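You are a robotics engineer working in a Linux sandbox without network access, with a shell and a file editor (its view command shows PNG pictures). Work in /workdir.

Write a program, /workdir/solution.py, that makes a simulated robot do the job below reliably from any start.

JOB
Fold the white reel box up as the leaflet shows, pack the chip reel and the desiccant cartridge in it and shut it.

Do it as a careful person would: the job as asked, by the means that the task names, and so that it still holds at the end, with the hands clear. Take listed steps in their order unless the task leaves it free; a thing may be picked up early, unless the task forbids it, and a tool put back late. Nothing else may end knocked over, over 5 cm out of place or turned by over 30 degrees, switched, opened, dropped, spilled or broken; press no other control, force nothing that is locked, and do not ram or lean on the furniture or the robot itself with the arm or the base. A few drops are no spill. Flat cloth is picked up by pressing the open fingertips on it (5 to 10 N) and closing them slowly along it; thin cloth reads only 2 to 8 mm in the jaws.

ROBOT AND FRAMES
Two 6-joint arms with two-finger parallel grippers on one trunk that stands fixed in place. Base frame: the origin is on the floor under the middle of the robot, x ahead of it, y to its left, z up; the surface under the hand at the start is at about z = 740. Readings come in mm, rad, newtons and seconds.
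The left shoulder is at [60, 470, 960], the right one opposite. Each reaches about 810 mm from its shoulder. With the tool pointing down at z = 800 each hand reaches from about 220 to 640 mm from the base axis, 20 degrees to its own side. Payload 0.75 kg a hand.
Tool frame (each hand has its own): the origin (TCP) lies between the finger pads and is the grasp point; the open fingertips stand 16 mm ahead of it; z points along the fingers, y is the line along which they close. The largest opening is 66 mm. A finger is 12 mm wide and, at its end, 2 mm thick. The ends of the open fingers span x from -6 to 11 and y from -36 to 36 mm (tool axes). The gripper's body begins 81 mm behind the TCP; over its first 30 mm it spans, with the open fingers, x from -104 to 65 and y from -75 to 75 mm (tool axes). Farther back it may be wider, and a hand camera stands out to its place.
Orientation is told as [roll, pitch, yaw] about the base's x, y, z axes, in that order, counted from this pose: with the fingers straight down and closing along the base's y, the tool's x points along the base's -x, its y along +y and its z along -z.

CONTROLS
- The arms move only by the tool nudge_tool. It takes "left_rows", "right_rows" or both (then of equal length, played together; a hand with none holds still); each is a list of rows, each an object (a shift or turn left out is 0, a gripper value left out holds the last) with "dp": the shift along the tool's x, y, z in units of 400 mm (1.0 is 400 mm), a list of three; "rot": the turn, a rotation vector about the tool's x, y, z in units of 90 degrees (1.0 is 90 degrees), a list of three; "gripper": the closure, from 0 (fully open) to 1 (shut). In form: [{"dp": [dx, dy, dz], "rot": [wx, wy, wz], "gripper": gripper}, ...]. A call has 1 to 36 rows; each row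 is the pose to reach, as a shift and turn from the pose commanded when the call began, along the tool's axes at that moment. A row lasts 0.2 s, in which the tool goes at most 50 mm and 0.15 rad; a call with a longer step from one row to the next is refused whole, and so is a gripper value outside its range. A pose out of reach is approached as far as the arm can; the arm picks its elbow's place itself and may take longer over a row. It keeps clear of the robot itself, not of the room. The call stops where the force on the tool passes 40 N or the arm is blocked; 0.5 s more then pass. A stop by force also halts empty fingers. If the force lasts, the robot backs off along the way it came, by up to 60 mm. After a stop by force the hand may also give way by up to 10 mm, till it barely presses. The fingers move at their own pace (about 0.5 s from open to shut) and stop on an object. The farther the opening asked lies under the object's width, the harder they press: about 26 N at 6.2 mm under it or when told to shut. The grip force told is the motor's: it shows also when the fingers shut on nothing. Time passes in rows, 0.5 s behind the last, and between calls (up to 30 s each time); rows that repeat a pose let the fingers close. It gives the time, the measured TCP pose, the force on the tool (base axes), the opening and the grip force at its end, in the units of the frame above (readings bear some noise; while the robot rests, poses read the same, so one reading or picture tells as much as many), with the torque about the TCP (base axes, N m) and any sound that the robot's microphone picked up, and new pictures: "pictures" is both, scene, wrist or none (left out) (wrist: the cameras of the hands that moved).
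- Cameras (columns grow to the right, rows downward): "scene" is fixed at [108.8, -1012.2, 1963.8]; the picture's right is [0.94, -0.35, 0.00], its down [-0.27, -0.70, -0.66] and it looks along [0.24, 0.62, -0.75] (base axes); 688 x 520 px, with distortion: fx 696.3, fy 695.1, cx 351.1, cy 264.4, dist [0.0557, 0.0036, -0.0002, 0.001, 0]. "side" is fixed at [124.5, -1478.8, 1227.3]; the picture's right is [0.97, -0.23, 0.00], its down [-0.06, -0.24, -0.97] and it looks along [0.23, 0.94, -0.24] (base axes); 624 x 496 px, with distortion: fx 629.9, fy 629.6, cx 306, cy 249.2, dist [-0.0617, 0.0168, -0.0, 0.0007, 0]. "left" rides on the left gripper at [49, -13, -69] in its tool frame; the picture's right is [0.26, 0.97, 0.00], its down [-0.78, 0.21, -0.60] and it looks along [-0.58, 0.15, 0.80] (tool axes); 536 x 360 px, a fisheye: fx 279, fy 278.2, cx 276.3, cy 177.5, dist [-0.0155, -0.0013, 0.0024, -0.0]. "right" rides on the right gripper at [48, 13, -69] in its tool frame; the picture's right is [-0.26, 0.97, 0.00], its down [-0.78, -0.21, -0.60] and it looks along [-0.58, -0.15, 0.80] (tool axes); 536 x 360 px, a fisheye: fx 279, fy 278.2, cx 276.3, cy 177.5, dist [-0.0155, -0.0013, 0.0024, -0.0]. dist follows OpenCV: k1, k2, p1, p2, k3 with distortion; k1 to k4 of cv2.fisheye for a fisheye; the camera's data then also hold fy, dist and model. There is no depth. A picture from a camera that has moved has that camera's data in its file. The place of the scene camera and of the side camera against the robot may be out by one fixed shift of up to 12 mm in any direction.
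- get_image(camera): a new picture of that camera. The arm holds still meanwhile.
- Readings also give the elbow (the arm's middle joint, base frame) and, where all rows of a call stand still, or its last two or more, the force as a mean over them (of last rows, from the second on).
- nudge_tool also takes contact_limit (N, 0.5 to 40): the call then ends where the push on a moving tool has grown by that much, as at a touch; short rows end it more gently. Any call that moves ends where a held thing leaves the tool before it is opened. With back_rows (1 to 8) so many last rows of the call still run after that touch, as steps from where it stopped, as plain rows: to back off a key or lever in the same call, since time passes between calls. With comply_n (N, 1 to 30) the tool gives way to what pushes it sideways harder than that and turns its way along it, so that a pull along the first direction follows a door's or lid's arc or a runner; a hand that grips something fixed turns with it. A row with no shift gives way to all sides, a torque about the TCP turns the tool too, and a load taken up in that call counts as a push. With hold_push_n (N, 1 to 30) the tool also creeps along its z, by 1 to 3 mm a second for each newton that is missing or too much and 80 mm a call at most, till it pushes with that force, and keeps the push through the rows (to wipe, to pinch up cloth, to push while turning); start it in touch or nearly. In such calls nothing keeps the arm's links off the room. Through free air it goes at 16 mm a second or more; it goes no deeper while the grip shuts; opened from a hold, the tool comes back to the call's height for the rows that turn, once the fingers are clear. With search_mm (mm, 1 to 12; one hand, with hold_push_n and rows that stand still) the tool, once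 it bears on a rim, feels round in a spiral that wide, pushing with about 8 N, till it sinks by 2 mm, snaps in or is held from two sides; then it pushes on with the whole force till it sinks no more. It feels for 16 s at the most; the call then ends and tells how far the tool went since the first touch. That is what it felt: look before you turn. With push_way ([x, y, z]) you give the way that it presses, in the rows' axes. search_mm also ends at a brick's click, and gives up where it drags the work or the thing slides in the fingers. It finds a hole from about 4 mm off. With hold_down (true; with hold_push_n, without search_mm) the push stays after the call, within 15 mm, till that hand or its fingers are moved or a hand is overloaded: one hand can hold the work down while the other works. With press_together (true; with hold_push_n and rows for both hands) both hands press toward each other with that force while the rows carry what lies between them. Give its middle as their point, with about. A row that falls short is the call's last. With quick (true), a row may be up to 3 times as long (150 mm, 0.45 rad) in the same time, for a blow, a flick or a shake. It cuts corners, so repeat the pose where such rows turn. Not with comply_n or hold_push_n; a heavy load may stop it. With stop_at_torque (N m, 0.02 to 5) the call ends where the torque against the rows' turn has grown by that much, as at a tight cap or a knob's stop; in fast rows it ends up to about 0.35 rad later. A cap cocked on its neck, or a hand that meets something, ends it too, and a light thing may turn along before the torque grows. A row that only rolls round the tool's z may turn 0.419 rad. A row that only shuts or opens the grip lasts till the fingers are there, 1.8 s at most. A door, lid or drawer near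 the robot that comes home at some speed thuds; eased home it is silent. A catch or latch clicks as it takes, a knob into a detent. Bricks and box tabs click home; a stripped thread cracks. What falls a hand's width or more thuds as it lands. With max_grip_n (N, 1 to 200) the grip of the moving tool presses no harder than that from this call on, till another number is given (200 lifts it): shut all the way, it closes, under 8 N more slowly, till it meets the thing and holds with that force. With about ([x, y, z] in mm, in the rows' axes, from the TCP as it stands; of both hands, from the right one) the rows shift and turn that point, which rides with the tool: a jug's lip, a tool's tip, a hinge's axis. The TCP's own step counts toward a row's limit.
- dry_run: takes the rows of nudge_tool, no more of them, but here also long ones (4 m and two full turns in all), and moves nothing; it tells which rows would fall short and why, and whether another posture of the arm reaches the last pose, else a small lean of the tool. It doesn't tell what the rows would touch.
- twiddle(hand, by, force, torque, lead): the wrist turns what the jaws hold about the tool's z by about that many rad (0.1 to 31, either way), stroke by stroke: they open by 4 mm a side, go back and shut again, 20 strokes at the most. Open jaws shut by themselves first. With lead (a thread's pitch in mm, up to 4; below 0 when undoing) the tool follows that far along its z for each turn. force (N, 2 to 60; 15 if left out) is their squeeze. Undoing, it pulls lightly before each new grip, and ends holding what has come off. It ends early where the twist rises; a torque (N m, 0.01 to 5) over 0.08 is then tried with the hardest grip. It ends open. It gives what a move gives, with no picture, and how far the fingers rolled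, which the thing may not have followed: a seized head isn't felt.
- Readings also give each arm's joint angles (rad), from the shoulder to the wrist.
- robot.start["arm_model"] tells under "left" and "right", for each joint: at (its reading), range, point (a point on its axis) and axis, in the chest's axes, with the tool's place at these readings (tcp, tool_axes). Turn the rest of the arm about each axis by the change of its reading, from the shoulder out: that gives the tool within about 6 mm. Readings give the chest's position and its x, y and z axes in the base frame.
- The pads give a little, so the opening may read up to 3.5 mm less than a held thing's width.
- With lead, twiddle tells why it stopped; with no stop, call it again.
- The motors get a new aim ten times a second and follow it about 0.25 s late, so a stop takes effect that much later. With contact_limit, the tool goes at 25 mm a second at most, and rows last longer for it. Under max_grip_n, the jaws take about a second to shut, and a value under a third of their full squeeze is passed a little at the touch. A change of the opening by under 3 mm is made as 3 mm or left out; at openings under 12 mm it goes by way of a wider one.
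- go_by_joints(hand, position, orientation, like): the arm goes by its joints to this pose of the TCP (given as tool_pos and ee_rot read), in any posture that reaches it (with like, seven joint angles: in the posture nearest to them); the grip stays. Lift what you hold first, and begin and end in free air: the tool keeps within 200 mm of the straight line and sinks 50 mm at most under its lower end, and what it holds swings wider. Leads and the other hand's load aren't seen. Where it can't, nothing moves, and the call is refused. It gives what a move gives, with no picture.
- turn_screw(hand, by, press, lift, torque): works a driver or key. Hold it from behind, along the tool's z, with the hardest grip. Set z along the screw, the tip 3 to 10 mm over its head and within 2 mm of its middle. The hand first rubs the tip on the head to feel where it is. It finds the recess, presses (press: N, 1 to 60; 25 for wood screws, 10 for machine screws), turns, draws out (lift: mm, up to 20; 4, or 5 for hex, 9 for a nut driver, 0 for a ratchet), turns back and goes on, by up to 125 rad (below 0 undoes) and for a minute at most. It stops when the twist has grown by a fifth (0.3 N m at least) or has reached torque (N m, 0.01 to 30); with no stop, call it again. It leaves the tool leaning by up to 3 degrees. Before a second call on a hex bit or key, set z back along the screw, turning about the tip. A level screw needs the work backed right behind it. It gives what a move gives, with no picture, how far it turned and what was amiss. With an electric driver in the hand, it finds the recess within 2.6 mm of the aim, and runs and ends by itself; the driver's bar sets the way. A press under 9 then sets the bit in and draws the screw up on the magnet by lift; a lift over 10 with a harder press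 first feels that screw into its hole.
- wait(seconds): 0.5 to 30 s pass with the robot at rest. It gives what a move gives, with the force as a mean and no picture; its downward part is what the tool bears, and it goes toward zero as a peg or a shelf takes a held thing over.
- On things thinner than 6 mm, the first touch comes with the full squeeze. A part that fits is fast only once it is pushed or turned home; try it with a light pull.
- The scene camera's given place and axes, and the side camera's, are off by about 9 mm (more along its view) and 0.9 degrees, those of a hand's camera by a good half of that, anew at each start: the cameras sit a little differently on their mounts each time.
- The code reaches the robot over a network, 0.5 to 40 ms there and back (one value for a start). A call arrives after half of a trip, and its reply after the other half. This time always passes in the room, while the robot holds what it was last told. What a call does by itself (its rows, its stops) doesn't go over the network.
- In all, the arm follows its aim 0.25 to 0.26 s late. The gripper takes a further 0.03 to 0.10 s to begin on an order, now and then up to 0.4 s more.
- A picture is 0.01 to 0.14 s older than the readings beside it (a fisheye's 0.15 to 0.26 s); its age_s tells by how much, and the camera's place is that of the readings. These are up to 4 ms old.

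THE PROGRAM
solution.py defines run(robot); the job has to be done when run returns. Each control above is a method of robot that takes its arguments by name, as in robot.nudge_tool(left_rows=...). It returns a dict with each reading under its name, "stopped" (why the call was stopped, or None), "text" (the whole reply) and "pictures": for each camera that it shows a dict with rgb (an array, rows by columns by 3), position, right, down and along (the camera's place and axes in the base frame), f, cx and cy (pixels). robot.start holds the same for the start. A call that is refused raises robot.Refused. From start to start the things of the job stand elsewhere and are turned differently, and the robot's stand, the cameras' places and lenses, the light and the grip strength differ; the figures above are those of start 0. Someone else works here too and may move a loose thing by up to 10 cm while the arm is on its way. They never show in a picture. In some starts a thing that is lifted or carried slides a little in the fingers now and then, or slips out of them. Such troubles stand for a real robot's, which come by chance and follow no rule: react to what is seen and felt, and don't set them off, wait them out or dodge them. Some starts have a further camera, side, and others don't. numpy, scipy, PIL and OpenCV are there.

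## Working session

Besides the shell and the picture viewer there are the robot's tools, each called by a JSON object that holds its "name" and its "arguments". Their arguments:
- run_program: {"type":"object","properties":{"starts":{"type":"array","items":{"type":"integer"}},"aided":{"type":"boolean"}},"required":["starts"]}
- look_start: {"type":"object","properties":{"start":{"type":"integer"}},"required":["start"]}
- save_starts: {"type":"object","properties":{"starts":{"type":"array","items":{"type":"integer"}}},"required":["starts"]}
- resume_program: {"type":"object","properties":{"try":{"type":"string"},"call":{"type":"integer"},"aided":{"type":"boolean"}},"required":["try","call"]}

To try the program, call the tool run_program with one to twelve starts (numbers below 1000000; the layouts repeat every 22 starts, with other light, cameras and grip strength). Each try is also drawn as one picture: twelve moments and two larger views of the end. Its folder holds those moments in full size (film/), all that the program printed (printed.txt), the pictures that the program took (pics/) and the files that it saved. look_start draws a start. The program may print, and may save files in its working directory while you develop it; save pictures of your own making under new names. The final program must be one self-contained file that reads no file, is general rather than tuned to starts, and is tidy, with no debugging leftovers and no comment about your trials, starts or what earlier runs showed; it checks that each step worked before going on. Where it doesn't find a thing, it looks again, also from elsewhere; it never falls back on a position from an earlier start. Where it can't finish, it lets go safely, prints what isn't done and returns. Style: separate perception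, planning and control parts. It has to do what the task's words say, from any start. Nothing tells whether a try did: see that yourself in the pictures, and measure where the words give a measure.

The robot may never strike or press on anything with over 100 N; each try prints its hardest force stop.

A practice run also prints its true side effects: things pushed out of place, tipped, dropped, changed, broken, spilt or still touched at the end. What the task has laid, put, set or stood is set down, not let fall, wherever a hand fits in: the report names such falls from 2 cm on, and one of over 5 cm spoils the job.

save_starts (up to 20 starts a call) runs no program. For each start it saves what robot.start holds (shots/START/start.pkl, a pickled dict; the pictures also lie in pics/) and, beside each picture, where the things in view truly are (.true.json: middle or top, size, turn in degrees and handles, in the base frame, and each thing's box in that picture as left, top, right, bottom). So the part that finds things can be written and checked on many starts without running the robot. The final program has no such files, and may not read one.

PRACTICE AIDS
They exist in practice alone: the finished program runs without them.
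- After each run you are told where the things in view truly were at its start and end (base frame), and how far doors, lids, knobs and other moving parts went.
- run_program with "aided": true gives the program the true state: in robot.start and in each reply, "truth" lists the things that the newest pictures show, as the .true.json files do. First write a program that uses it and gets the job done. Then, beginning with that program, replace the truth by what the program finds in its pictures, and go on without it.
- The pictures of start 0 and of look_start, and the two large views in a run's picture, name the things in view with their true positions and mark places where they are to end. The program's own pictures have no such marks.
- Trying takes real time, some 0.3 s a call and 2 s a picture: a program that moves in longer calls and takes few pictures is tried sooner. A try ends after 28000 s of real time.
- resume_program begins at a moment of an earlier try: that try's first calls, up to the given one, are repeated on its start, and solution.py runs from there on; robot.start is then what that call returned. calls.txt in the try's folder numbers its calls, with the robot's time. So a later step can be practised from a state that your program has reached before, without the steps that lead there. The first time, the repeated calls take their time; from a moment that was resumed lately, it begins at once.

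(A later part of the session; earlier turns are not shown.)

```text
truly, parts that move: white reel box lid turns from 90 (shut) to 0 (open) degrees: 0 at the start, -5.4 to 94.1 on the way, 94.1 at the end; white reel box back wall turns from 90 (shut) to 0 (open) degrees: -0 at the start, -3.9 to 90.5 on the way, 87.7 at the end; white reel box left lid wing turns from 90 (shut) to 0 (open) degrees: 0 at the start, 0 to 163.3 on the way, 97.4 at the end; white reel box left back ear turns from 90 (shut) to 0 (open) degrees: 0 at the start, -57.5 to 155.3 on the way, 89.5 at the end; white reel box right lid wing turns from 90 (shut) to 0 (open) degrees: 0 at the start, 0 to 154.6 on the way, 92.2 at the end; white reel box lid flap turns from 90 (shut) to 0 (open) degrees: 0 at the start, 0 to 126 on the way, 85.7 at the end; white reel box right back ear turns from 90 (shut) to 0 (open) degrees: 0 at the start, -69.4 to 151.4 on the way, 89.5 at the end; white reel box front wall turns from 90 (shut) to 0 (open) degrees: -0 at the start, -0 to 90.6 on the way, 89.5 at the end
The box is folded, packed and shut.

start 76: the program ran to its end; ended at 1981 s after 821 calls; force stops 0; side effects: none; picture: runs/130_start76/film.png
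truly, at the start (base frame, mm): white reel box middle [459.0, -57.0, 741.0], turned 27.0 degrees; chip reel middle [416.0, -447.0, 835.0], turned -31.0 degrees; white reel box inside top [459.0, -56.0, 743.0], turned 27.0 degrees; desiccant cartridge middle [516.0, 396.0, 748.0], turned -98.0 degrees; white reel box lid middle [339.0, 183.0, 741.0], turned to 0.0 degrees (shut 90.0, open 0.0); white reel box back wall middle [398.0, 65.0, 741.0], turned to -0.0 degrees (shut 90.0, open 0.0); white reel box right lid wing middle [447.0, 241.0, 741.0], turned to 0.0 degrees (shut 90.0, open 0.0); white reel box left front ear middle [403.0, -239.0, 741.0], turned to 0.0 degrees (shut 90.0, open 0.0); white reel box right back ear middle [516.0, 124.0, 741.0], turned to 0.0 degrees (shut 90.0, open 0.0); white reel box left side middle [341.0, -117.0, 741.0], turned to 0.0 degrees (shut 90.0, open 0.0); white reel box left lid wing middle [228.0, 132.0, 741.0], turned to 0.0 degrees (shut 90.0, open 0.0); white reel box left back ear middle [280.0, 6.0, 741.0], turned to 0.0 degrees (shut 90.0, open 0.0); white reel box lid flap middle [282.0, 298.0, 741.0], turned to 0.0 degrees (shut 90.0, open 0.0); white reel box front wall middle [521.0, -180.0, 741.0], turned to -0.0 degrees (shut 90.0, open 0.0); white reel box wall top middle [534.0, -206.0, 741.0], turned to -0.0 degrees (shut 90.0, open 0.0); white reel box inner wall middle [546.0, -231.0, 741.0], turned to 0.0 degrees (shut 90.0, open 0.0)
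truly, at the end (base frame, mm): white reel box middle [378.0, -168.0, 741.0], turned -11.0 degrees; chip reel middle [372.0, -140.0, 752.0], turned -50.0 degrees; white reel box inside top [379.0, -167.0, 743.0], turned -11.0 degrees; desiccant cartridge middle [571.0, 545.0, 748.0], turned -180.0 degrees; white reel box wall top middle [358.0, -275.0, 793.0], turned to 87.5 degrees (shut 90.0, open 0.0); white reel box right front ear middle [434.0, -289.0, 767.0], turned to 89.6 degrees (shut 90.0, open 0.0); white reel box front wall middle [357.0, -278.0, 767.0], turned to 89.4 degrees (shut 90.0, open 0.0); white reel box inner wall middle [358.0, -271.0, 768.0], turned to 91.7 degrees (shut 90.0, open 0.0); reel holder middle [414.0, -446.0, 761.0], turned -121.0 degrees; white reel box left front ear middle [281.0, -260.0, 767.0], turned to 89.6 degrees (shut 90.0, open 0.0); white reel box lid flap middle [452.0, 209.0, 775.0], turned to 59.2 degrees (shut 90.0, open 0.0); white reel box right side middle [483.0, -189.0, 767.0], turned to 89.2 degrees (shut 90.0, open 0.0); white reel box left side middle [274.0, -148.0, 767.0], turned to 89.2 degrees (shut 90.0, open 0.0); white reel box left lid wing middle [332.0, 117.0, 770.0], turned to 95.2 degrees (shut 90.0, open 0.0); white reel box lid middle [430.0, 96.0, 749.0], turned to 4.0 degrees (shut 90.0, open 0.0); white reel box right back ear middle [476.0, -75.0, 767.0], turned to 86.3 degrees (shut 90.0, open 0.0)
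truly, parts that move: white reel box lid turns from 90 (shut) to 0 (open) degrees: 0 at the start, -5.6 to 23.6 on the way, 4 at the end; white reel box back wall turns from 90 (shut) to 0 (open) degrees: -0 at the start, -1.6 to 90.5 on the way, 0 at the end; white reel box right lid wing turns from 90 (shut) to 0 (open) degrees: 0 at the start, 0 to 160.6 on the way, 96.2 at the end; white reel box left front ear turns from 90 (shut) to 0 (open) degrees: 0 at the start, -76.6 to 142.1 on the way, 89.6 at the end; white reel box right back ear turns from 90 (shut) to 0 (open) degrees: 0 at the start, -66 to 149.7 on the way, 86.3 at the end; white reel box left side turns from 90 (shut) to 0 (open) degrees: 0 at the start, 0 to 160.3 on the way, 89.2 at the end; white reel box left lid wing turns from 90 (shut) to 0 (open) degrees: 0 at the start, 0 to 158.9 on the way, 95.2 at the end; white reel box left back ear turns from 90 (shut) to 0 (open) degrees: 0 at the start, -76.5 to 147.8 on the way, 83.8 at the end
rolling the front wall in: the wall is not between the fingers
Stopped, since the box was not found. Not done: pack the reel, pack the cartridge, shut the box.

start 77: the program ran to its end; ended at 1739 s after 673 calls; force stops 0; side effects: none; picture: runs/130_start77/film.png
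truly, at the start (base frame, mm): white reel box middle [442.0, 88.0, 741.0], turned -2.0 degrees; chip reel middle [514.0, -313.0, 835.0], turned 13.0 degrees; white reel box inside top [442.0, 90.0, 743.0], turned -2.0 degrees; desiccant cartridge middle [329.0, 555.0, 748.0], turned -88.0 degrees; white reel box left back ear middle [315.0, 230.0, 741.0], turned to 0.0 degrees (shut 90.0, open 0.0); white reel box back wall middle [447.0, 226.0, 741.0], turned to -0.0 degrees (shut 90.0, open 0.0); white reel box left lid wing middle [330.0, 366.0, 741.0], turned to 0.0 degrees (shut 90.0, open 0.0); white reel box lid middle [453.0, 357.0, 741.0], turned to 0.0 degrees (shut 90.0, open 0.0); white reel box left side middle [310.0, 94.0, 741.0], turned to 0.0 degrees (shut 90.0, open 0.0); white reel box right back ear middle [579.0, 220.0, 741.0], turned to 0.0 degrees (shut 90.0, open 0.0); white reel box right lid wing middle [575.0, 356.0, 741.0], turned to 0.0 degrees (shut 90.0, open 0.0); white reel box right side middle [574.0, 83.0, 741.0], turned to 0.0 degrees (shut 90.0, open 0.0); white reel box lid flap middle [458.0, 485.0, 741.0], turned to 0.0 degrees (shut 90.0, open 0.0); white reel box left front ear middle [305.0, -44.0, 741.0], turned to 0.0 degrees (shut 90.0, open 0.0); white reel box front wall middle [437.0, -49.0, 741.0], turned to -0.0 degrees (shut 90.0, open 0.0); white reel box wall top middle [435.0, -78.0, 741.0], turned to -0.0 degrees (shut 90.0, open 0.0)
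truly, at the end (base frame, mm): white reel box middle [407.0, -4.0, 741.0], turned 1.0 degrees; chip reel middle [407.0, -2.0, 752.0], turned -42.0 degrees; white reel box inside top [407.0, -2.0, 743.0], turned 1.0 degrees; desiccant cartridge middle [404.0, -3.0, 770.0], turned -88.0 degrees; reel holder middle [512.0, -313.0, 761.0], turned -77.0 degrees; white reel box wall top middle [410.0, -112.0, 793.0], turned to 87.7 degrees (shut 90.0, open 0.0); white reel box front wall middle [410.0, -116.0, 767.0], turned to 89.5 degrees (shut 90.0, open 0.0); white reel box inner wall middle [410.0, -109.0, 768.0], turned to 91.5 degrees (shut 90.0, open 0.0); white reel box left front ear middle [333.0, -114.0, 767.0], turned to 89.6 degrees (shut 90.0, open 0.0); white reel box back wall middle [404.0, 109.0, 767.0], turned to 87.6 degrees (shut 90.0, open 0.0); white reel box lid flap middle [410.0, -104.0, 765.0], turned to 85.7 degrees (shut 90.0, open 0.0); white reel box right front ear middle [487.0, -110.0, 766.0], turned to 89.6 degrees (shut 90.0, open 0.0); white reel box left back ear middle [327.0, 103.0, 767.0], turned to 89.5 degrees (shut 90.0, open 0.0); white reel box right back ear middle [482.0, 106.0, 766.0], turned to 89.5 degrees (shut 90.0, open 0.0)
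truly, parts that move: white reel box left back ear turns from 90 (shut) to 0 (open) degrees: 0 at the start, -61.8 to 145.2 on the way, 89.5 at the end; white reel box back wall turns from 90 (shut) to 0 (open) degrees: -0 at the start, -3.6 to 90.5 on the way, 87.6 at the end; white reel box left lid wing turns from 90 (shut) to 0 (open) degrees: 0 at the start, 0 to 154.8 on the way, 92 at the end; white reel box lid turns from 90 (shut) to 0 (open) degrees: 0 at the start, -6.4 to 94.1 on the way, 94.1 at the end; white reel box left side turns from 90 (shut) to 0 (open) degrees: 0 at the start, 0 to 155.6 on the way, 90.6 at the end; white reel box right back ear turns from 90 (shut) to 0 (open) degrees: 0 at the start, -68.9 to 148 on the way, 89.5 at the end; white reel box right lid wing turns from 90 (shut) to 0 (open) degrees: 0 at the start, 0 to 153.7 on the way, 91.4 at the end; white reel box right side turns from 90 (shut) to 0 (open) degrees: 0 at the start, 0 to 157.9 on the way, 91 at the end
The box is folded, packed and shut.

start 81: the program ran to its end; ended at 2045 s after 808 calls; force stops 0; side effects: none; picture: runs/130_start81/film.png
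truly, at the start (base frame, mm): white reel box middle [472.0, -77.0, 741.0], turned 16.0 degrees; chip reel middle [573.0, -429.0, 835.0], turned -14.0 degrees; white reel box inside top [471.0, -76.0, 743.0], turned 16.0 degrees; desiccant cartridge middle [469.0, 442.0, 748.0], turned -86.0 degrees; white reel box left front ear middle [382.0, -246.0, 741.0], turned to 0.0 degrees (shut 90.0, open 0.0); white reel box left side middle [345.0, -113.0, 741.0], turned to 0.0 degrees (shut 90.0, open 0.0); white reel box front wall middle [509.0, -209.0, 741.0], turned to -0.0 degrees (shut 90.0, open 0.0); white reel box wall top middle [517.0, -237.0, 741.0], turned to -0.0 degrees (shut 90.0, open 0.0); white reel box inner wall middle [525.0, -264.0, 741.0], turned to 0.0 degrees (shut 90.0, open 0.0); white reel box left lid wing middle [280.0, 152.0, 741.0], turned to 0.0 degrees (shut 90.0, open 0.0); white reel box lid middle [398.0, 182.0, 741.0], turned to 0.0 degrees (shut 90.0, open 0.0); white reel box left back ear middle [307.0, 18.0, 741.0], turned to 0.0 degrees (shut 90.0, open 0.0); white reel box back wall middle [434.0, 55.0, 741.0], turned to -0.0 degrees (shut 90.0, open 0.0); white reel box lid flap middle [363.0, 304.0, 741.0], turned to 0.0 degrees (shut 90.0, open 0.0); white reel box right front ear middle [636.0, -174.0, 741.0], turned to 0.0 degrees (shut 90.0, open 0.0); white reel box right side middle [599.0, -41.0, 741.0], turned to 0.0 degrees (shut 90.0, open 0.0)
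truly, at the end (base frame, mm): white reel box middle [417.0, -10.0, 741.0], turned 3.0 degrees; chip reel middle [415.0, -10.0, 752.0], turned -44.0 degrees; white reel box inside top [417.0, -9.0, 743.0], turned 3.0 degrees; desiccant cartridge middle [418.0, -8.0, 770.0], turned 93.0 degrees; reel holder middle [572.0, -429.0, 761.0], turned -104.0 degrees; white reel box wall top middle [422.0, -119.0, 793.0], turned to 88.0 degrees (shut 90.0, open 0.0); white reel box front wall middle [422.0, -122.0, 767.0], turned to 89.5 degrees (shut 90.0, open 0.0); white reel box left front ear middle [345.0, -122.0, 767.0], turned to 89.6 degrees (shut 90.0, open 0.0); white reel box inner wall middle [422.0, -115.0, 768.0], turned to 91.2 degrees (shut 90.0, open 0.0); white reel box lid flap middle [422.0, -110.0, 765.0], turned to 85.7 degrees (shut 90.0, open 0.0); white reel box back wall middle [412.0, 102.0, 767.0], turned to 87.7 degrees (shut 90.0, open 0.0); white reel box right front ear middle [499.0, -115.0, 766.0], turned to 89.6 degrees (shut 90.0, open 0.0); white reel box left back ear middle [334.0, 94.0, 767.0], turned to 89.5 degrees (shut 90.0, open 0.0); white reel box right back ear middle [489.0, 102.0, 766.0], turned to 89.5 degrees (shut 90.0, open 0.0)
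truly, parts that move: white reel box left front ear turns from 90 (shut) to 0 (open) degrees: 0 at the start, -67.1 to 147.6 on the way, 89.6 at the end; white reel box left side turns from 90 (shut) to 0 (open) degrees: 0 at the start, 0 to 157.3 on the way, 90.8 at the end; white reel box front wall turns from 90 (shut) to 0 (open) degrees: -0 at the start, -0 to 90.6 on the way, 89.5 at the end; white reel box wall top turns from 90 (shut) to 0 (open) degrees: -0 at the start, -0.1 to 98.6 on the way, 88 at the end; white reel box inner wall turns from 90 (shut) to 0 (open) degrees: 0 at the start, 0 to 109.6 on the way, 91.2 at the end; white reel box left lid wing turns from 90 (shut) to 0 (open) degrees: 0 at the start, 0 to 163.3 on the way, 97.3 at the end; white reel box lid turns from 90 (shut) to 0 (open) degrees: 0 at the start, -5.4 to 94.1 on the way, 94.1 at the end; white reel box left back ear turns from 90 (shut) to 0 (open) degrees: 0 at the start, -67.1 to 146.6 on the way, 89.5 at the end
rolling the front wall in: a pose was out of reach
The box is folded, packed and shut.

start 83: the program ran to its end; ended at 1821 s after 763 calls; force stops 0; side effects: none; picture: runs/130_start83/film.png
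truly, at the start (base frame, mm): white reel box middle [413.0, 61.0, 741.0], turned -21.0 degrees; chip reel middle [626.0, -257.0, 835.0], turned 32.0 degrees; white reel box inside top [414.0, 63.0, 743.0], turned -21.0 degrees; desiccant cartridge middle [373.0, 519.0, 748.0], turned 145.0 degrees; white reel box left back ear middle [339.0, 236.0, 741.0], turned to 0.0 degrees (shut 90.0, open 0.0); white reel box left lid wing middle [396.0, 360.0, 741.0], turned to 0.0 degrees (shut 90.0, open 0.0); white reel box back wall middle [462.0, 189.0, 741.0], turned to -0.0 degrees (shut 90.0, open 0.0); white reel box lid middle [509.0, 313.0, 741.0], turned to 0.0 degrees (shut 90.0, open 0.0); white reel box left side middle [290.0, 108.0, 741.0], turned to 0.0 degrees (shut 90.0, open 0.0); white reel box right back ear middle [585.0, 142.0, 741.0], turned to 0.0 degrees (shut 90.0, open 0.0); white reel box lid flap middle [555.0, 432.0, 741.0], turned to 0.0 degrees (shut 90.0, open 0.0); white reel box right lid wing middle [625.0, 272.0, 741.0], turned to 0.0 degrees (shut 90.0, open 0.0); white reel box right side middle [537.0, 14.0, 741.0], turned to 0.0 degrees (shut 90.0, open 0.0)
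truly, at the end (base frame, mm): white reel box middle [411.0, -9.0, 741.0], turned 1.0 degrees; chip reel middle [409.0, 7.0, 752.0], turned -63.0 degrees; white reel box inside top [411.0, -7.0, 743.0], turned 1.0 degrees; desiccant cartridge middle [409.0, -8.0, 770.0], turned -89.0 degrees; white reel box wall top middle [412.0, -117.0, 793.0], turned to 87.3 degrees (shut 90.0, open 0.0); white reel box front wall middle [412.0, -121.0, 767.0], turned to 89.5 degrees (shut 90.0, open 0.0); white reel box inner wall middle [412.0, -113.0, 768.0], turned to 91.9 degrees (shut 90.0, open 0.0); white reel box left front ear middle [335.0, -118.0, 767.0], turned to 89.6 degrees (shut 90.0, open 0.0); white reel box lid flap middle [412.0, -109.0, 765.0], turned to 85.7 degrees (shut 90.0, open 0.0); white reel box back wall middle [410.0, 104.0, 767.0], turned to 87.7 degrees (shut 90.0, open 0.0); white reel box right front ear middle [489.0, -116.0, 767.0], turned to 89.6 degrees (shut 90.0, open 0.0); reel holder middle [624.0, -258.0, 761.0], turned -58.0 degrees; white reel box left back ear middle [332.0, 99.0, 767.0], turned to 89.5 degrees (shut 90.0, open 0.0); white reel box right back ear middle [487.0, 101.0, 767.0], turned to 89.5 degrees (shut 90.0, open 0.0)
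truly, parts that move: white reel box left back ear turns from 90 (shut) to 0 (open) degrees: 0 at the start, -27.9 to 146 on the way, 89.5 at the end; white reel box left lid wing turns from 90 (shut) to 0 (open) degrees: 0 at the start, 0 to 154 on the way, 91.5 at the end; white reel box back wall turns from 90 (shut) to 0 (open) degrees: -0 at the start, -3.6 to 90.5 on the way, 87.7 at the end; white reel box lid turns from 90 (shut) to 0 (open) degrees: 0 at the start, -5.5 to 94.1 on the way, 94.1 at the end; white reel box left side turns from 90 (shut) to 0 (open) degrees: 0 at the start, 0 to 146.7 on the way, 90.7 at the end; white reel box right back ear turns from 90 (shut) to 0 (open) degrees: 0 at the start, -70.1 to 147.5 on the way, 89.5 at the end; white reel box lid flap turns from 90 (shut) to 0 (open) degrees: 0 at the start, -0.1 to 125.6 on the way, 85.7 at the end; white reel box right lid wing turns from 90 (shut) to 0 (open) degrees: 0 at the start, 0 to 159.2 on the way, 94.6 at the end
The box is folded, packed and shut.

start 87: the program ran to its end; ended at 2036 s after 782 calls; force stops 0; side effects: none; picture: runs/130_start87/film.png
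truly, at the start (base frame, mm): white reel box middle [413.0, 59.0, 741.0], turned -3.0 degrees; chip reel middle [475.0, -314.0, 835.0], turned 34.0 degrees; white reel box inside top [413.0, 61.0, 743.0], turned -3.0 degrees; desiccant cartridge middle [449.0, 547.0, 748.0], turned 65.0 degrees; white reel box back wall middle [420.0, 196.0, 741.0], turned to -0.0 degrees (shut 90.0, open 0.0); white reel box left back ear middle [288.0, 203.0, 741.0], turned to 0.0 degrees (shut 90.0, open 0.0); white reel box left lid wing middle [305.0, 338.0, 741.0], turned to 0.0 degrees (shut 90.0, open 0.0); white reel box lid middle [427.0, 328.0, 741.0], turned to 0.0 degrees (shut 90.0, open 0.0); white reel box left side middle [281.0, 66.0, 741.0], turned to 0.0 degrees (shut 90.0, open 0.0); white reel box right back ear middle [552.0, 189.0, 741.0], turned to 0.0 degrees (shut 90.0, open 0.0); white reel box right lid wing middle [550.0, 325.0, 741.0], turned to 0.0 degrees (shut 90.0, open 0.0); white reel box left front ear middle [274.0, -71.0, 741.0], turned to 0.0 degrees (shut 90.0, open 0.0); white reel box lid flap middle [434.0, 456.0, 741.0], turned to 0.0 degrees (shut 90.0, open 0.0); white reel box right side middle [545.0, 52.0, 741.0], turned to 0.0 degrees (shut 90.0, open 0.0); white reel box wall top middle [404.0, -107.0, 741.0], turned to -0.0 degrees (shut 90.0, open 0.0); white reel box front wall middle [405.0, -78.0, 741.0], turned to -0.0 degrees (shut 90.0, open 0.0)
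truly, at the end (base frame, mm): white reel box middle [412.0, -13.0, 741.0], turned 0.0 degrees; chip reel middle [412.0, -8.0, 752.0], turned -43.0 degrees; white reel box inside top [412.0, -12.0, 743.0], turned 0.0 degrees; desiccant cartridge middle [410.0, -12.0, 770.0], turned 90.0 degrees; reel holder middle [473.0, -315.0, 761.0], turned -56.0 degrees; white reel box wall top middle [413.0, -122.0, 793.0], turned to 84.4 degrees (shut 90.0, open 0.0); white reel box front wall middle [413.0, -125.0, 767.0], turned to 89.5 degrees (shut 90.0, open 0.0); white reel box inner wall middle [413.0, -118.0, 768.0], turned to 94.7 degrees (shut 90.0, open 0.0); white reel box left front ear middle [336.0, -122.0, 767.0], turned to 89.6 degrees (shut 90.0, open 0.0); white reel box lid flap middle [413.0, -114.0, 765.0], turned to 85.7 degrees (shut 90.0, open 0.0); white reel box back wall middle [412.0, 99.0, 767.0], turned to 87.7 degrees (shut 90.0, open 0.0); white reel box right front ear middle [490.0, -121.0, 766.0], turned to 89.6 degrees (shut 90.0, open 0.0); white reel box left back ear middle [334.0, 95.0, 767.0], turned to 89.5 degrees (shut 90.0, open 0.0); white reel box right back ear middle [489.0, 95.0, 766.0], turned to 89.5 degrees (shut 90.0, open 0.0)
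truly, parts that move: white reel box back wall turns from 90 (shut) to 0 (open) degrees: -0 at the start, -3.6 to 90.5 on the way, 87.7 at the end; white reel box left back ear turns from 90 (shut) to 0 (open) degrees: 0 at the start, -27.9 to 142.6 on the way, 89.5 at the end; white reel box left lid wing turns from 90 (shut) to 0 (open) degrees: 0 at the start, 0 to 159.8 on the way, 95.2 at the end; white reel box lid turns from 90 (shut) to 0 (open) degrees: 0 at the start, -6.4 to 94.1 on the way, 94.1 at the end; white reel box left side turns from 90 (shut) to 0 (open) degrees: 0 at the start, 0 to 146.6 on the way, 89.7 at the end; white reel box right back ear turns from 90 (shut) to 0 (open) degrees: 0 at the start, -72.8 to 152.8 on the way, 89.5 at the end; white reel box right lid wing turns from 90 (shut) to 0 (open) degrees: 0 at the start, 0 to 155.9 on the way, 92.9 at the end; white reel box left front ear turns from 90 (shut) to 0 (open) degrees: 0 at the start, -27.9 to 147.7 on the way, 89.6 at the end
The box is folded, packed and shut.

start 70: the program ran to its end; ended at 1668 s after 681 calls; force stops 0; side effects: none; picture: runs/130_start70/film.png
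truly, at the start (base frame, mm): white reel box middle [366.0, -94.0, 741.0], turned -5.0 degrees; chip reel middle [580.0, -347.0, 835.0], turned 1.0 degrees; white reel box inside top [367.0, -92.0, 743.0], turned -5.0 degrees; desiccant cartridge middle [557.0, 426.0, 748.0], turned -124.0 degrees; white reel box front wall middle [355.0, -231.0, 741.0], turned to -0.0 degrees (shut 90.0, open 0.0); white reel box wall top middle [352.0, -259.0, 741.0], turned to -0.0 degrees (shut 90.0, open 0.0); white reel box inner wall middle [350.0, -288.0, 741.0], turned to 0.0 degrees (shut 90.0, open 0.0); white reel box right front ear middle [486.0, -242.0, 741.0], turned to -0.0 degrees (shut 90.0, open 0.0); white reel box right side middle [498.0, -105.0, 741.0], turned to 0.0 degrees (shut 90.0, open 0.0); white reel box left front ear middle [223.0, -220.0, 741.0], turned to -0.0 degrees (shut 90.0, open 0.0); white reel box back wall middle [378.0, 43.0, 741.0], turned to -0.0 degrees (shut 90.0, open 0.0); white reel box left side middle [235.0, -83.0, 741.0], turned to 0.0 degrees (shut 90.0, open 0.0); white reel box left back ear middle [247.0, 54.0, 741.0], turned to 0.0 degrees (shut 90.0, open 0.0); white reel box lid middle [390.0, 174.0, 741.0], turned to 0.0 degrees (shut 90.0, open 0.0); white reel box left lid wing middle [268.0, 188.0, 741.0], turned to 0.0 degrees (shut 90.0, open 0.0); white reel box right back ear middle [510.0, 31.0, 741.0], turned to 0.0 degrees (shut 90.0, open 0.0)
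truly, at the end (base frame, mm): white reel box middle [413.0, -36.0, 741.0], turned 2.0 degrees; chip reel middle [413.0, -32.0, 752.0], turned -42.0 degrees; white reel box inside top [413.0, -35.0, 743.0], turned 2.0 degrees; desiccant cartridge middle [412.0, -34.0, 770.0], turned 123.0 degrees; white reel box wall top middle [418.0, -145.0, 793.0], turned to 86.9 degrees (shut 90.0, open 0.0); reel holder middle [579.0, -347.0, 761.0], turned -89.0 degrees; white reel box front wall middle [418.0, -148.0, 767.0], turned to 89.5 degrees (shut 90.0, open 0.0); white reel box left front ear middle [341.0, -148.0, 766.0], turned to 89.6 degrees (shut 90.0, open 0.0); white reel box inner wall middle [417.0, -141.0, 768.0], turned to 92.3 degrees (shut 90.0, open 0.0); white reel box lid flap middle [417.0, -136.0, 765.0], turned to 85.7 degrees (shut 90.0, open 0.0); white reel box right front ear middle [494.0, -141.0, 767.0], turned to 89.6 degrees (shut 90.0, open 0.0); white reel box back wall middle [408.0, 76.0, 767.0], turned to 87.7 degrees (shut 90.0, open 0.0); white reel box left back ear middle [331.0, 69.0, 766.0], turned to 89.5 degrees (shut 90.0, open 0.0); white reel box right back ear middle [486.0, 75.0, 767.0], turned to 89.5 degrees (shut 90.0, open 0.0); white reel box lid middle [413.0, -29.0, 789.0], turned to 94.1 degrees (shut 90.0, open 0.0)
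truly, parts that move: white reel box front wall turns from 90 (shut) to 0 (open) degrees: -0 at the start, -0 to 90.5 on the way, 89.5 at the end; white reel box wall top turns from 90 (shut) to 0 (open) degrees: -0 at the start, -0.1 to 97.9 on the way, 86.9 at the end; white reel box inner wall turns from 90 (shut) to 0 (open) degrees: 0 at the start, 0 to 109.4 on the way, 92.3 at the end; white reel box right front ear turns from 90 (shut) to 0 (open) degrees: -0 at the start, -63.4 to 151.5 on the way, 89.6 at the end; white reel box right side turns from 90 (shut) to 0 (open) degrees: 0 at the start, 0 to 157.8 on the way, 90.6 at the end; white reel box left front ear turns from 90 (shut) to 0 (open) degrees: -0 at the start, -61 to 149.6 on the way, 89.6 at the end; white reel box back wall turns from 90 (shut) to 0 (open) degrees: -0 at the start, -3.7 to 90.5 on the way, 87.7 at the end; white reel box left side turns from 90 (shut) to 0 (open) degrees: 0 at the start, 0 to 155.4 on the way, 91.1 at the end
The box is folded, packed and shut.

start 82: the program ran to its end; ended at 2107 s after 851 calls; force stops 0; side effects: none; picture: runs/130_start82/film.png
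truly, at the start (base frame, mm): white reel box middle [474.0, -109.0, 741.0], turned 36.0 degrees; chip reel middle [688.0, -412.0, 835.0], turned -32.0 degrees; white reel box inside top [473.0, -108.0, 743.0], turned 36.0 degrees; desiccant cartridge middle [380.0, 383.0, 748.0], turned -174.0 degrees; white reel box lid middle [317.0, 109.0, 741.0], turned to 0.0 degrees (shut 90.0, open 0.0); white reel box left lid wing middle [216.0, 41.0, 741.0], turned to 0.0 degrees (shut 90.0, open 0.0); white reel box lid flap middle [242.0, 213.0, 741.0], turned to 0.0 degrees (shut 90.0, open 0.0); white reel box back wall middle [394.0, 2.0, 741.0], turned to -0.0 degrees (shut 90.0, open 0.0); white reel box left back ear middle [287.0, -75.0, 741.0], turned to 0.0 degrees (shut 90.0, open 0.0); white reel box right lid wing middle [414.0, 184.0, 741.0], turned to 0.0 degrees (shut 90.0, open 0.0); white reel box right back ear middle [502.0, 79.0, 741.0], turned to 0.0 degrees (shut 90.0, open 0.0); white reel box left side middle [367.0, -186.0, 741.0], turned to 0.0 degrees (shut 90.0, open 0.0); white reel box right side middle [582.0, -32.0, 741.0], turned to 0.0 degrees (shut 90.0, open 0.0)
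truly, at the end (base frame, mm): white reel box middle [417.0, -9.0, 741.0], turned 2.0 degrees; chip reel middle [420.0, -7.0, 752.0], turned -12.0 degrees; white reel box inside top [417.0, -7.0, 743.0], turned 2.0 degrees; desiccant cartridge middle [417.0, -9.0, 770.0], turned -88.0 degrees; white reel box wall top middle [421.0, -117.0, 793.0], turned to 87.6 degrees (shut 90.0, open 0.0); white reel box front wall middle [421.0, -121.0, 767.0], turned to 89.5 degrees (shut 90.0, open 0.0); white reel box left front ear middle [344.0, -119.0, 766.0], turned to 89.6 degrees (shut 90.0, open 0.0); white reel box inner wall middle [421.0, -113.0, 768.0], turned to 91.6 degrees (shut 90.0, open 0.0); white reel box lid flap middle [420.0, -109.0, 765.0], turned to 85.7 degrees (shut 90.0, open 0.0); white reel box back wall middle [414.0, 104.0, 767.0], turned to 87.7 degrees (shut 90.0, open 0.0); white reel box right front ear middle [497.0, -115.0, 766.0], turned to 89.6 degrees (shut 90.0, open 0.0); white reel box left back ear middle [337.0, 97.0, 766.0], turned to 89.5 degrees (shut 90.0, open 0.0); white reel box right back ear middle [492.0, 102.0, 766.0], turned to 89.5 degrees (shut 90.0, open 0.0); reel holder middle [687.0, -411.0, 761.0], turned -122.0 degrees
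truly, parts that move: white reel box lid turns from 90 (shut) to 0 (open) degrees: 0 at the start, -2.4 to 94.1 on the way, 94.1 at the end; white reel box left lid wing turns from 90 (shut) to 0 (open) degrees: 0 at the start, 0 to 163.3 on the way, 97.4 at the end; white reel box lid flap turns from 90 (shut) to 0 (open) degrees: 0 at the start, 0 to 127.4 on the way, 85.7 at the end; white reel box back wall turns from 90 (shut) to 0 (open) degrees: -0 at the start, -3.5 to 90.5 on the way, 87.7 at the end; white reel box left back ear turns from 90 (shut) to 0 (open) degrees: 0 at the start, -69.1 to 149.6 on the way, 89.5 at the end; white reel box right lid wing turns from 90 (shut) to 0 (open) degrees: 0 at the start, 0 to 155.6 on the way, 92.6 at the end; white reel box right back ear turns from 90 (shut) to 0 (open) degrees: 0 at the start, -68.2 to 149.9 on the way, 89.5 at the end; white reel box left side turns from 90 (shut) to 0 (open) degrees: 0 at the start, 0 to 157.9 on the way, 91.1 at the end
The box is folded, packed and shut.

start 84: the program ran to its end; ended at 1949 s after 767 calls; force stops 0; side effects: none; picture: runs/130_start84/film.png
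truly, at the start (base frame, mm): white reel box middle [375.0, -74.0, 741.0], turned 16.0 degrees; chip reel middle [496.0, -401.0, 835.0], turned -27.0 degrees; white reel box inside top [375.0, -72.0, 743.0], turned 16.0 degrees; desiccant cartridge middle [462.0, 386.0, 748.0], turned -176.0 degrees; white reel box lid middle [301.0, 185.0, 741.0], turned to 0.0 degrees (shut 90.0, open 0.0); white reel box back wall middle [338.0, 58.0, 741.0], turned to -0.0 degrees (shut 90.0, open 0.0); white reel box right lid wing middle [418.0, 222.0, 741.0], turned to 0.0 degrees (shut 90.0, open 0.0); white reel box right back ear middle [465.0, 94.0, 741.0], turned to 0.0 degrees (shut 90.0, open 0.0); white reel box left lid wing middle [183.0, 155.0, 741.0], turned to 0.0 degrees (shut 90.0, open 0.0); white reel box left back ear middle [211.0, 22.0, 741.0], turned to 0.0 degrees (shut 90.0, open 0.0); white reel box lid flap middle [266.0, 308.0, 741.0], turned to 0.0 degrees (shut 90.0, open 0.0); white reel box left side middle [248.0, -110.0, 741.0], turned to 0.0 degrees (shut 90.0, open 0.0); white reel box right side middle [503.0, -37.0, 741.0], turned to 0.0 degrees (shut 90.0, open 0.0); white reel box left front ear middle [286.0, -242.0, 741.0], turned to 0.0 degrees (shut 90.0, open 0.0); white reel box front wall middle [413.0, -206.0, 741.0], turned to -0.0 degrees (shut 90.0, open 0.0); white reel box wall top middle [421.0, -233.0, 741.0], turned to -0.0 degrees (shut 90.0, open 0.0)
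truly, at the end (base frame, mm): white reel box middle [419.0, -13.0, 741.0], turned 1.0 degrees; chip reel middle [421.0, -11.0, 752.0], turned -43.0 degrees; white reel box inside top [419.0, -11.0, 743.0], turned 1.0 degrees; desiccant cartridge middle [420.0, -10.0, 770.0], turned -89.0 degrees; reel holder middle [494.0, -400.0, 761.0], turned -117.0 degrees; white reel box wall top middle [421.0, -121.0, 793.0], turned to 85.8 degrees (shut 90.0, open 0.0); white reel box front wall middle [421.0, -124.0, 767.0], turned to 89.5 degrees (shut 90.0, open 0.0); white reel box left front ear middle [344.0, -122.0, 767.0], turned to 89.6 degrees (shut 90.0, open 0.0); white reel box inner wall middle [421.0, -117.0, 768.0], turned to 93.4 degrees (shut 90.0, open 0.0); white reel box lid flap middle [421.0, -113.0, 765.0], turned to 85.7 degrees (shut 90.0, open 0.0); white reel box right front ear middle [498.0, -120.0, 767.0], turned to 89.6 degrees (shut 90.0, open 0.0); white reel box back wall middle [418.0, 100.0, 767.0], turned to 87.7 degrees (shut 90.0, open 0.0); white reel box left back ear middle [340.0, 95.0, 767.0], turned to 89.5 degrees (shut 90.0, open 0.0); white reel box right back ear middle [496.0, 97.0, 767.0], turned to 89.5 degrees (shut 90.0, open 0.0)
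truly, parts that move: white reel box lid turns from 90 (shut) to 0 (open) degrees: 0 at the start, -5.8 to 94.1 on the way, 94.1 at the end; white reel box back wall turns from 90 (shut) to 0 (open) degrees: -0 at the start, -3.6 to 90.5 on the way, 87.7 at the end; white reel box right lid wing turns from 90 (shut) to 0 (open) degrees: 0 at the start, 0 to 156.2 on the way, 93 at the end; white reel box right back ear turns from 90 (shut) to 0 (open) degrees: 0 at the start, -69 to 145 on the way, 89.5 at the end; white reel box left lid wing turns from 90 (shut) to 0 (open) degrees: 0 at the start, 0 to 158.5 on the way, 94.5 at the end; white reel box left back ear turns from 90 (shut) to 0 (open) degrees: 0 at the start, -55.6 to 144.5 on the way, 89.5 at the end; white reel box lid flap turns from 90 (shut) to 0 (open) degrees: 0 at the start, 0 to 121.3 on the way, 85.7 at the end; white reel box left side turns from 90 (shut) to 0 (open) degrees: 0 at the start, 0 to 153.7 on the way, 90.4 at the end
rolling the front wall in: a pose was out of reach
The box is folded, packed and shut.

start 86: the program ran to its end; ended at 1807 s after 719 calls; force stops 0; side effects: none; picture: runs/130_start86/film.png
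truly, at the start (base frame, mm): white reel box middle [391.0, -140.0, 741.0], turned 5.0 degrees; chip reel middle [471.0, -445.0, 835.0], turned 2.0 degrees; white reel box inside top [391.0, -138.0, 743.0], turned 5.0 degrees; desiccant cartridge middle [455.0, 370.0, 748.0], turned -123.0 degrees; white reel box back wall middle [378.0, -3.0, 741.0], turned to -0.0 degrees (shut 90.0, open 0.0); white reel box lid middle [366.0, 128.0, 741.0], turned to 0.0 degrees (shut 90.0, open 0.0); white reel box left back ear middle [247.0, -16.0, 741.0], turned to 0.0 degrees (shut 90.0, open 0.0); white reel box left lid wing middle [244.0, 120.0, 741.0], turned to 0.0 degrees (shut 90.0, open 0.0); white reel box front wall middle [404.0, -276.0, 741.0], turned to -0.0 degrees (shut 90.0, open 0.0); white reel box right back ear middle [510.0, 9.0, 741.0], turned to 0.0 degrees (shut 90.0, open 0.0); white reel box wall top middle [407.0, -305.0, 741.0], turned to -0.0 degrees (shut 90.0, open 0.0); white reel box left front ear middle [273.0, -289.0, 741.0], turned to 0.0 degrees (shut 90.0, open 0.0); white reel box left side middle [260.0, -152.0, 741.0], turned to 0.0 degrees (shut 90.0, open 0.0); white reel box inner wall middle [410.0, -333.0, 741.0], turned to 0.0 degrees (shut 90.0, open 0.0); white reel box right lid wing middle [487.0, 143.0, 741.0], turned to 0.0 degrees (shut 90.0, open 0.0); white reel box right front ear middle [536.0, -264.0, 741.0], turned to -0.0 degrees (shut 90.0, open 0.0)
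truly, at the end (base frame, mm): white reel box middle [413.0, -15.0, 741.0], turned 2.0 degrees; chip reel middle [415.0, -13.0, 752.0], turned -43.0 degrees; white reel box inside top [413.0, -13.0, 743.0], turned 2.0 degrees; desiccant cartridge middle [412.0, -14.0, 770.0], turned -88.0 degrees; reel holder middle [470.0, -445.0, 761.0], turned -88.0 degrees; white reel box wall top middle [417.0, -123.0, 793.0], turned to 85.3 degrees (shut 90.0, open 0.0); white reel box front wall middle [417.0, -127.0, 767.0], turned to 89.5 degrees (shut 90.0, open 0.0); white reel box left front ear middle [340.0, -126.0, 767.0], turned to 89.6 degrees (shut 90.0, open 0.0); white reel box inner wall middle [417.0, -119.0, 768.0], turned to 93.9 degrees (shut 90.0, open 0.0); white reel box lid flap middle [417.0, -115.0, 765.0], turned to 85.7 degrees (shut 90.0, open 0.0); white reel box right front ear middle [494.0, -120.0, 767.0], turned to 89.6 degrees (shut 90.0, open 0.0); white reel box back wall middle [409.0, 98.0, 767.0], turned to 87.6 degrees (shut 90.0, open 0.0); white reel box left back ear middle [332.0, 91.0, 767.0], turned to 89.5 degrees (shut 90.0, open 0.0); white reel box right back ear middle [487.0, 96.0, 767.0], turned to 89.5 degrees (shut 90.0, open 0.0)
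truly, parts that move: white reel box back wall turns from 90 (shut) to 0 (open) degrees: -0 at the start, -3.6 to 90.5 on the way, 87.6 at the end; white reel box lid turns from 90 (shut) to 0 (open) degrees: 0 at the start, -5 to 94.2 on the way, 94.1 at the end; white reel box left back ear turns from 90 (shut) to 0 (open) degrees: 0 at the start, -73.6 to 144.8 on the way, 89.5 at the end; white reel box left lid wing turns from 90 (shut) to 0 (open) degrees: 0 at the start, 0 to 151.7 on the way, 90 at the end; white reel box front wall turns from 90 (shut) to 0 (open) degrees: -0 at the start, -0 to 91 on the way, 89.5 at the end; white reel box right back ear turns from 90 (shut) to 0 (open) degrees: 0 at the start, -68.8 to 144.8 on the way, 89.5 at the end; white reel box wall top turns from 90 (shut) to 0 (open) degrees: -0 at the start, -0 to 97.9 on the way, 85.3 at the end; white reel box left front ear turns from 90 (shut) to 0 (open) degrees: 0 at the start, -73.6 to 147.1 on the way, 89.6 at the end
The box is folded, packed and shut.
```

View /workdir/runs/130_start76/film.png

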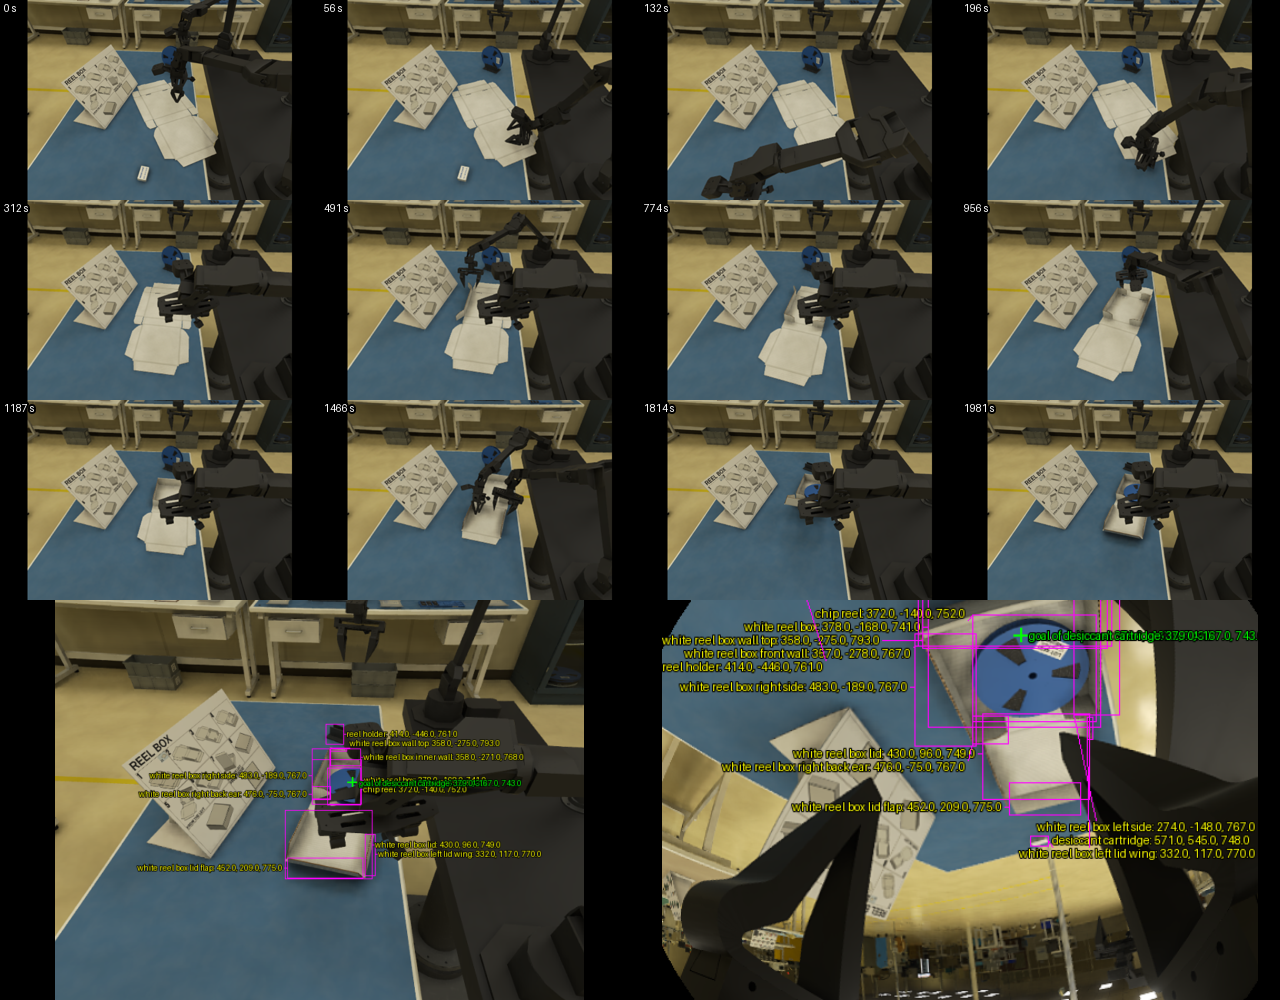

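View /workdir/runs/130_start86/film.png

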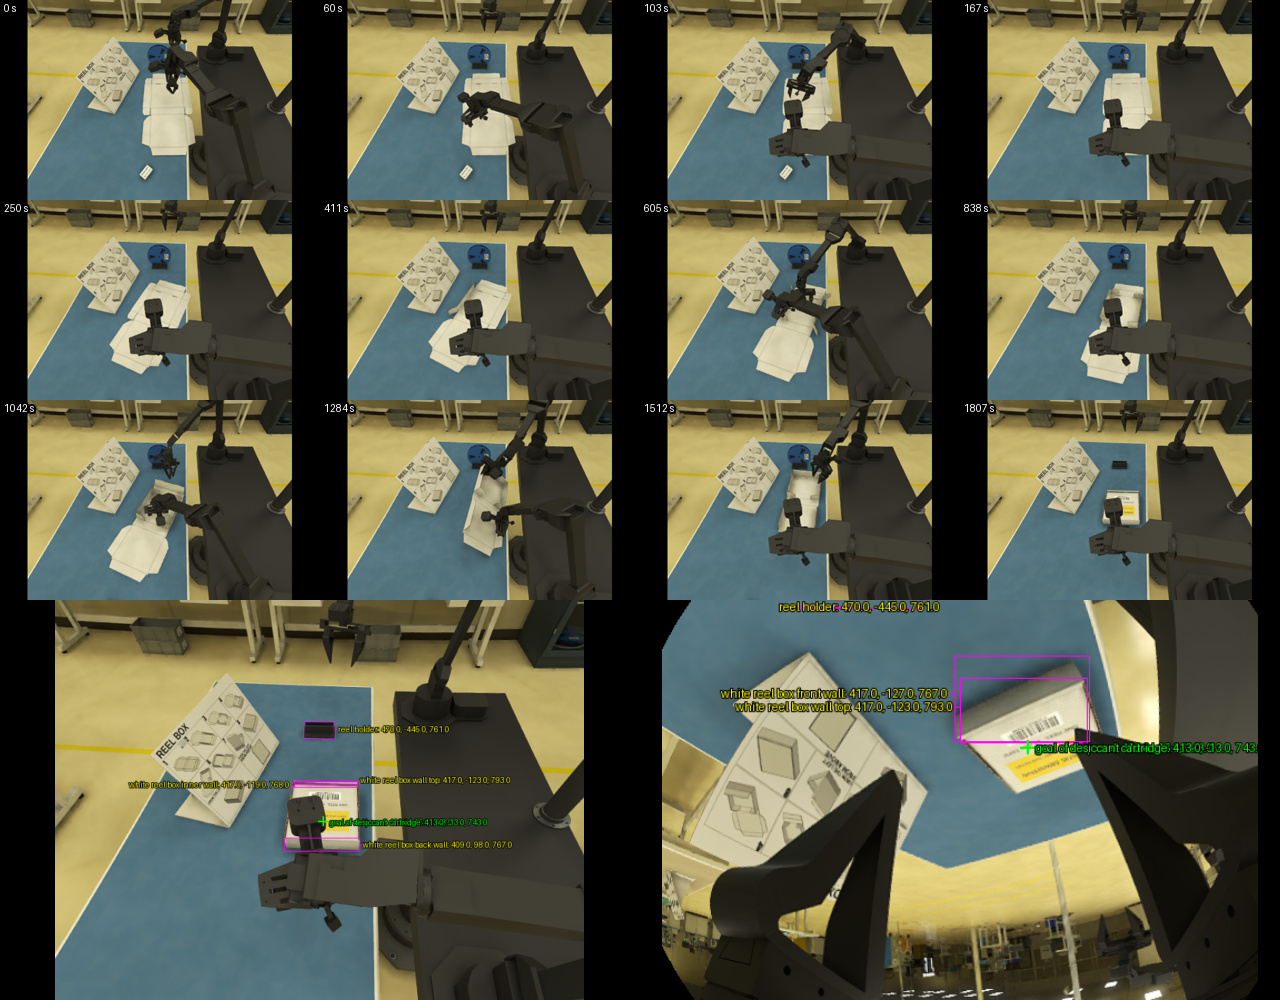

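```bash
cd /workdir; cp solution.py solution_130.py; cp -r src src_bak_130; ls runs/130_start76; ls runs/130_start76/pics | grep png | tail -40 | tr '\n' ' '; tail -3 runs/130_start76/calls.txt | cut -c1-200; cat dev/sheet.py dev/replay.py
```

```text
calls.txt
film
film.png
pics
printed.txt
solution.py
724_left.png 729_left.png 734_left.png 748_left.png 752_right.png 765_right.png 769_right.png 776_right.png 780_left.png 784_left.png 787_left.png 790_left.png 794_right.png 798_right.png 801_right.png 804_scene.png 807_right.png 814_right.png 818_left.png 822_left.png 825_left.png 828_left.png 832_right.png 835_right.png 838_right.png 841_scene.png 844_left.png 847_left.png 850_left.png 854_right.png 857_right.png 860_right.png 863_scene.png 866_left.png 869_left.png 872_left.png 876_right.png 879_right.png 882_right.png 885_scene.png 819 1980.0 s nudge_tool
820 1981.0 s wait
821 1981.1 s get_image
import sys,glob,cv2,numpy as np
# usage: sheet.py out cols scale files...
out,cols,sc=sys.argv[1],int(sys.argv[2]),float(sys.argv[3]); fs=sys.argv[4:]
ims=[cv2.imread(f) for f in fs]; H=max(i.shape[0] for i in ims); W=max(i.shape[1] for i in ims)
W2,H2=int(W*sc),int(H*sc); rows=(len(ims)+cols-1)//cols
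S=np.zeros((rows*H2,cols*W2,3),np.uint8)
for k,(f,i) in enumerate(zip(fs,ims)):
    i=cv2.resize(i,None,fx=sc,fy=sc,interpolation=cv2.INTER_CUBIC if sc>1 else cv2.INTER_AREA)[:H2,:W2].copy(); cv2.putText(i,f.split('/')[-1][:-4],(4,16),0,0.55,(0,0,255),2)
    S[(k//cols)*H2:(k//cols)*H2+i.shape[0],(k%cols)*W2:(k%cols)*W2+i.shape[1]]=i
cv2.imwrite('/workdir/v/'+out+'.png',S)
# usage: replay.py RUN... : refit each hand shot from its recorded prior
import os; os.environ['OMP_NUM_THREADS']=os.environ['OPENBLAS_NUM_THREADS']='1'
exec(open('/workdir/dev/lib.py').read())
from multiprocessing import Pool
def one(run):
    run=run.replace('_','_start'); used={int(m) for m in re.findall(r'[lr](\d+):',open(f'/workdir/runs/{run}/log.txt').read())}; S=load_rec(run,used); R=[]
    for i in sorted(used):
        s=S[i]; est=s['est']; o,yaw,A=s['true']
        for n in HINGES:
            if 'ear' in n and A[n]>88: est.expect_angle(n,90,1)
        x,P,f=est._fit_outcome(s["shot"],{}); b=est.box(x); R.append((i,f.share(),f.count(),*(b.origin-o)[:2],np.degrees(wrap(b.yaw-yaw))))
    R=np.array(R); R[:,3:]-=np.median(R[:,3:],0); bad=(R[:,1]<.6)|(R[:,2]<25)|(abs(R[:,3:])>[3,3,1.5]).any(1)
    return '%s n%d share %.2f sd %s\n  '%(run,len(R),R[:,1].mean(),R[~bad,3:].std(0).round(2))+' '.join('%d:%.2f/%d(%.0f,%.0f,%.0f)'%tuple(r) for r in R[bad])
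if __name__=='__main__':
    for o in Pool(2).imap(one,sys.argv[1:]): print(o)
```

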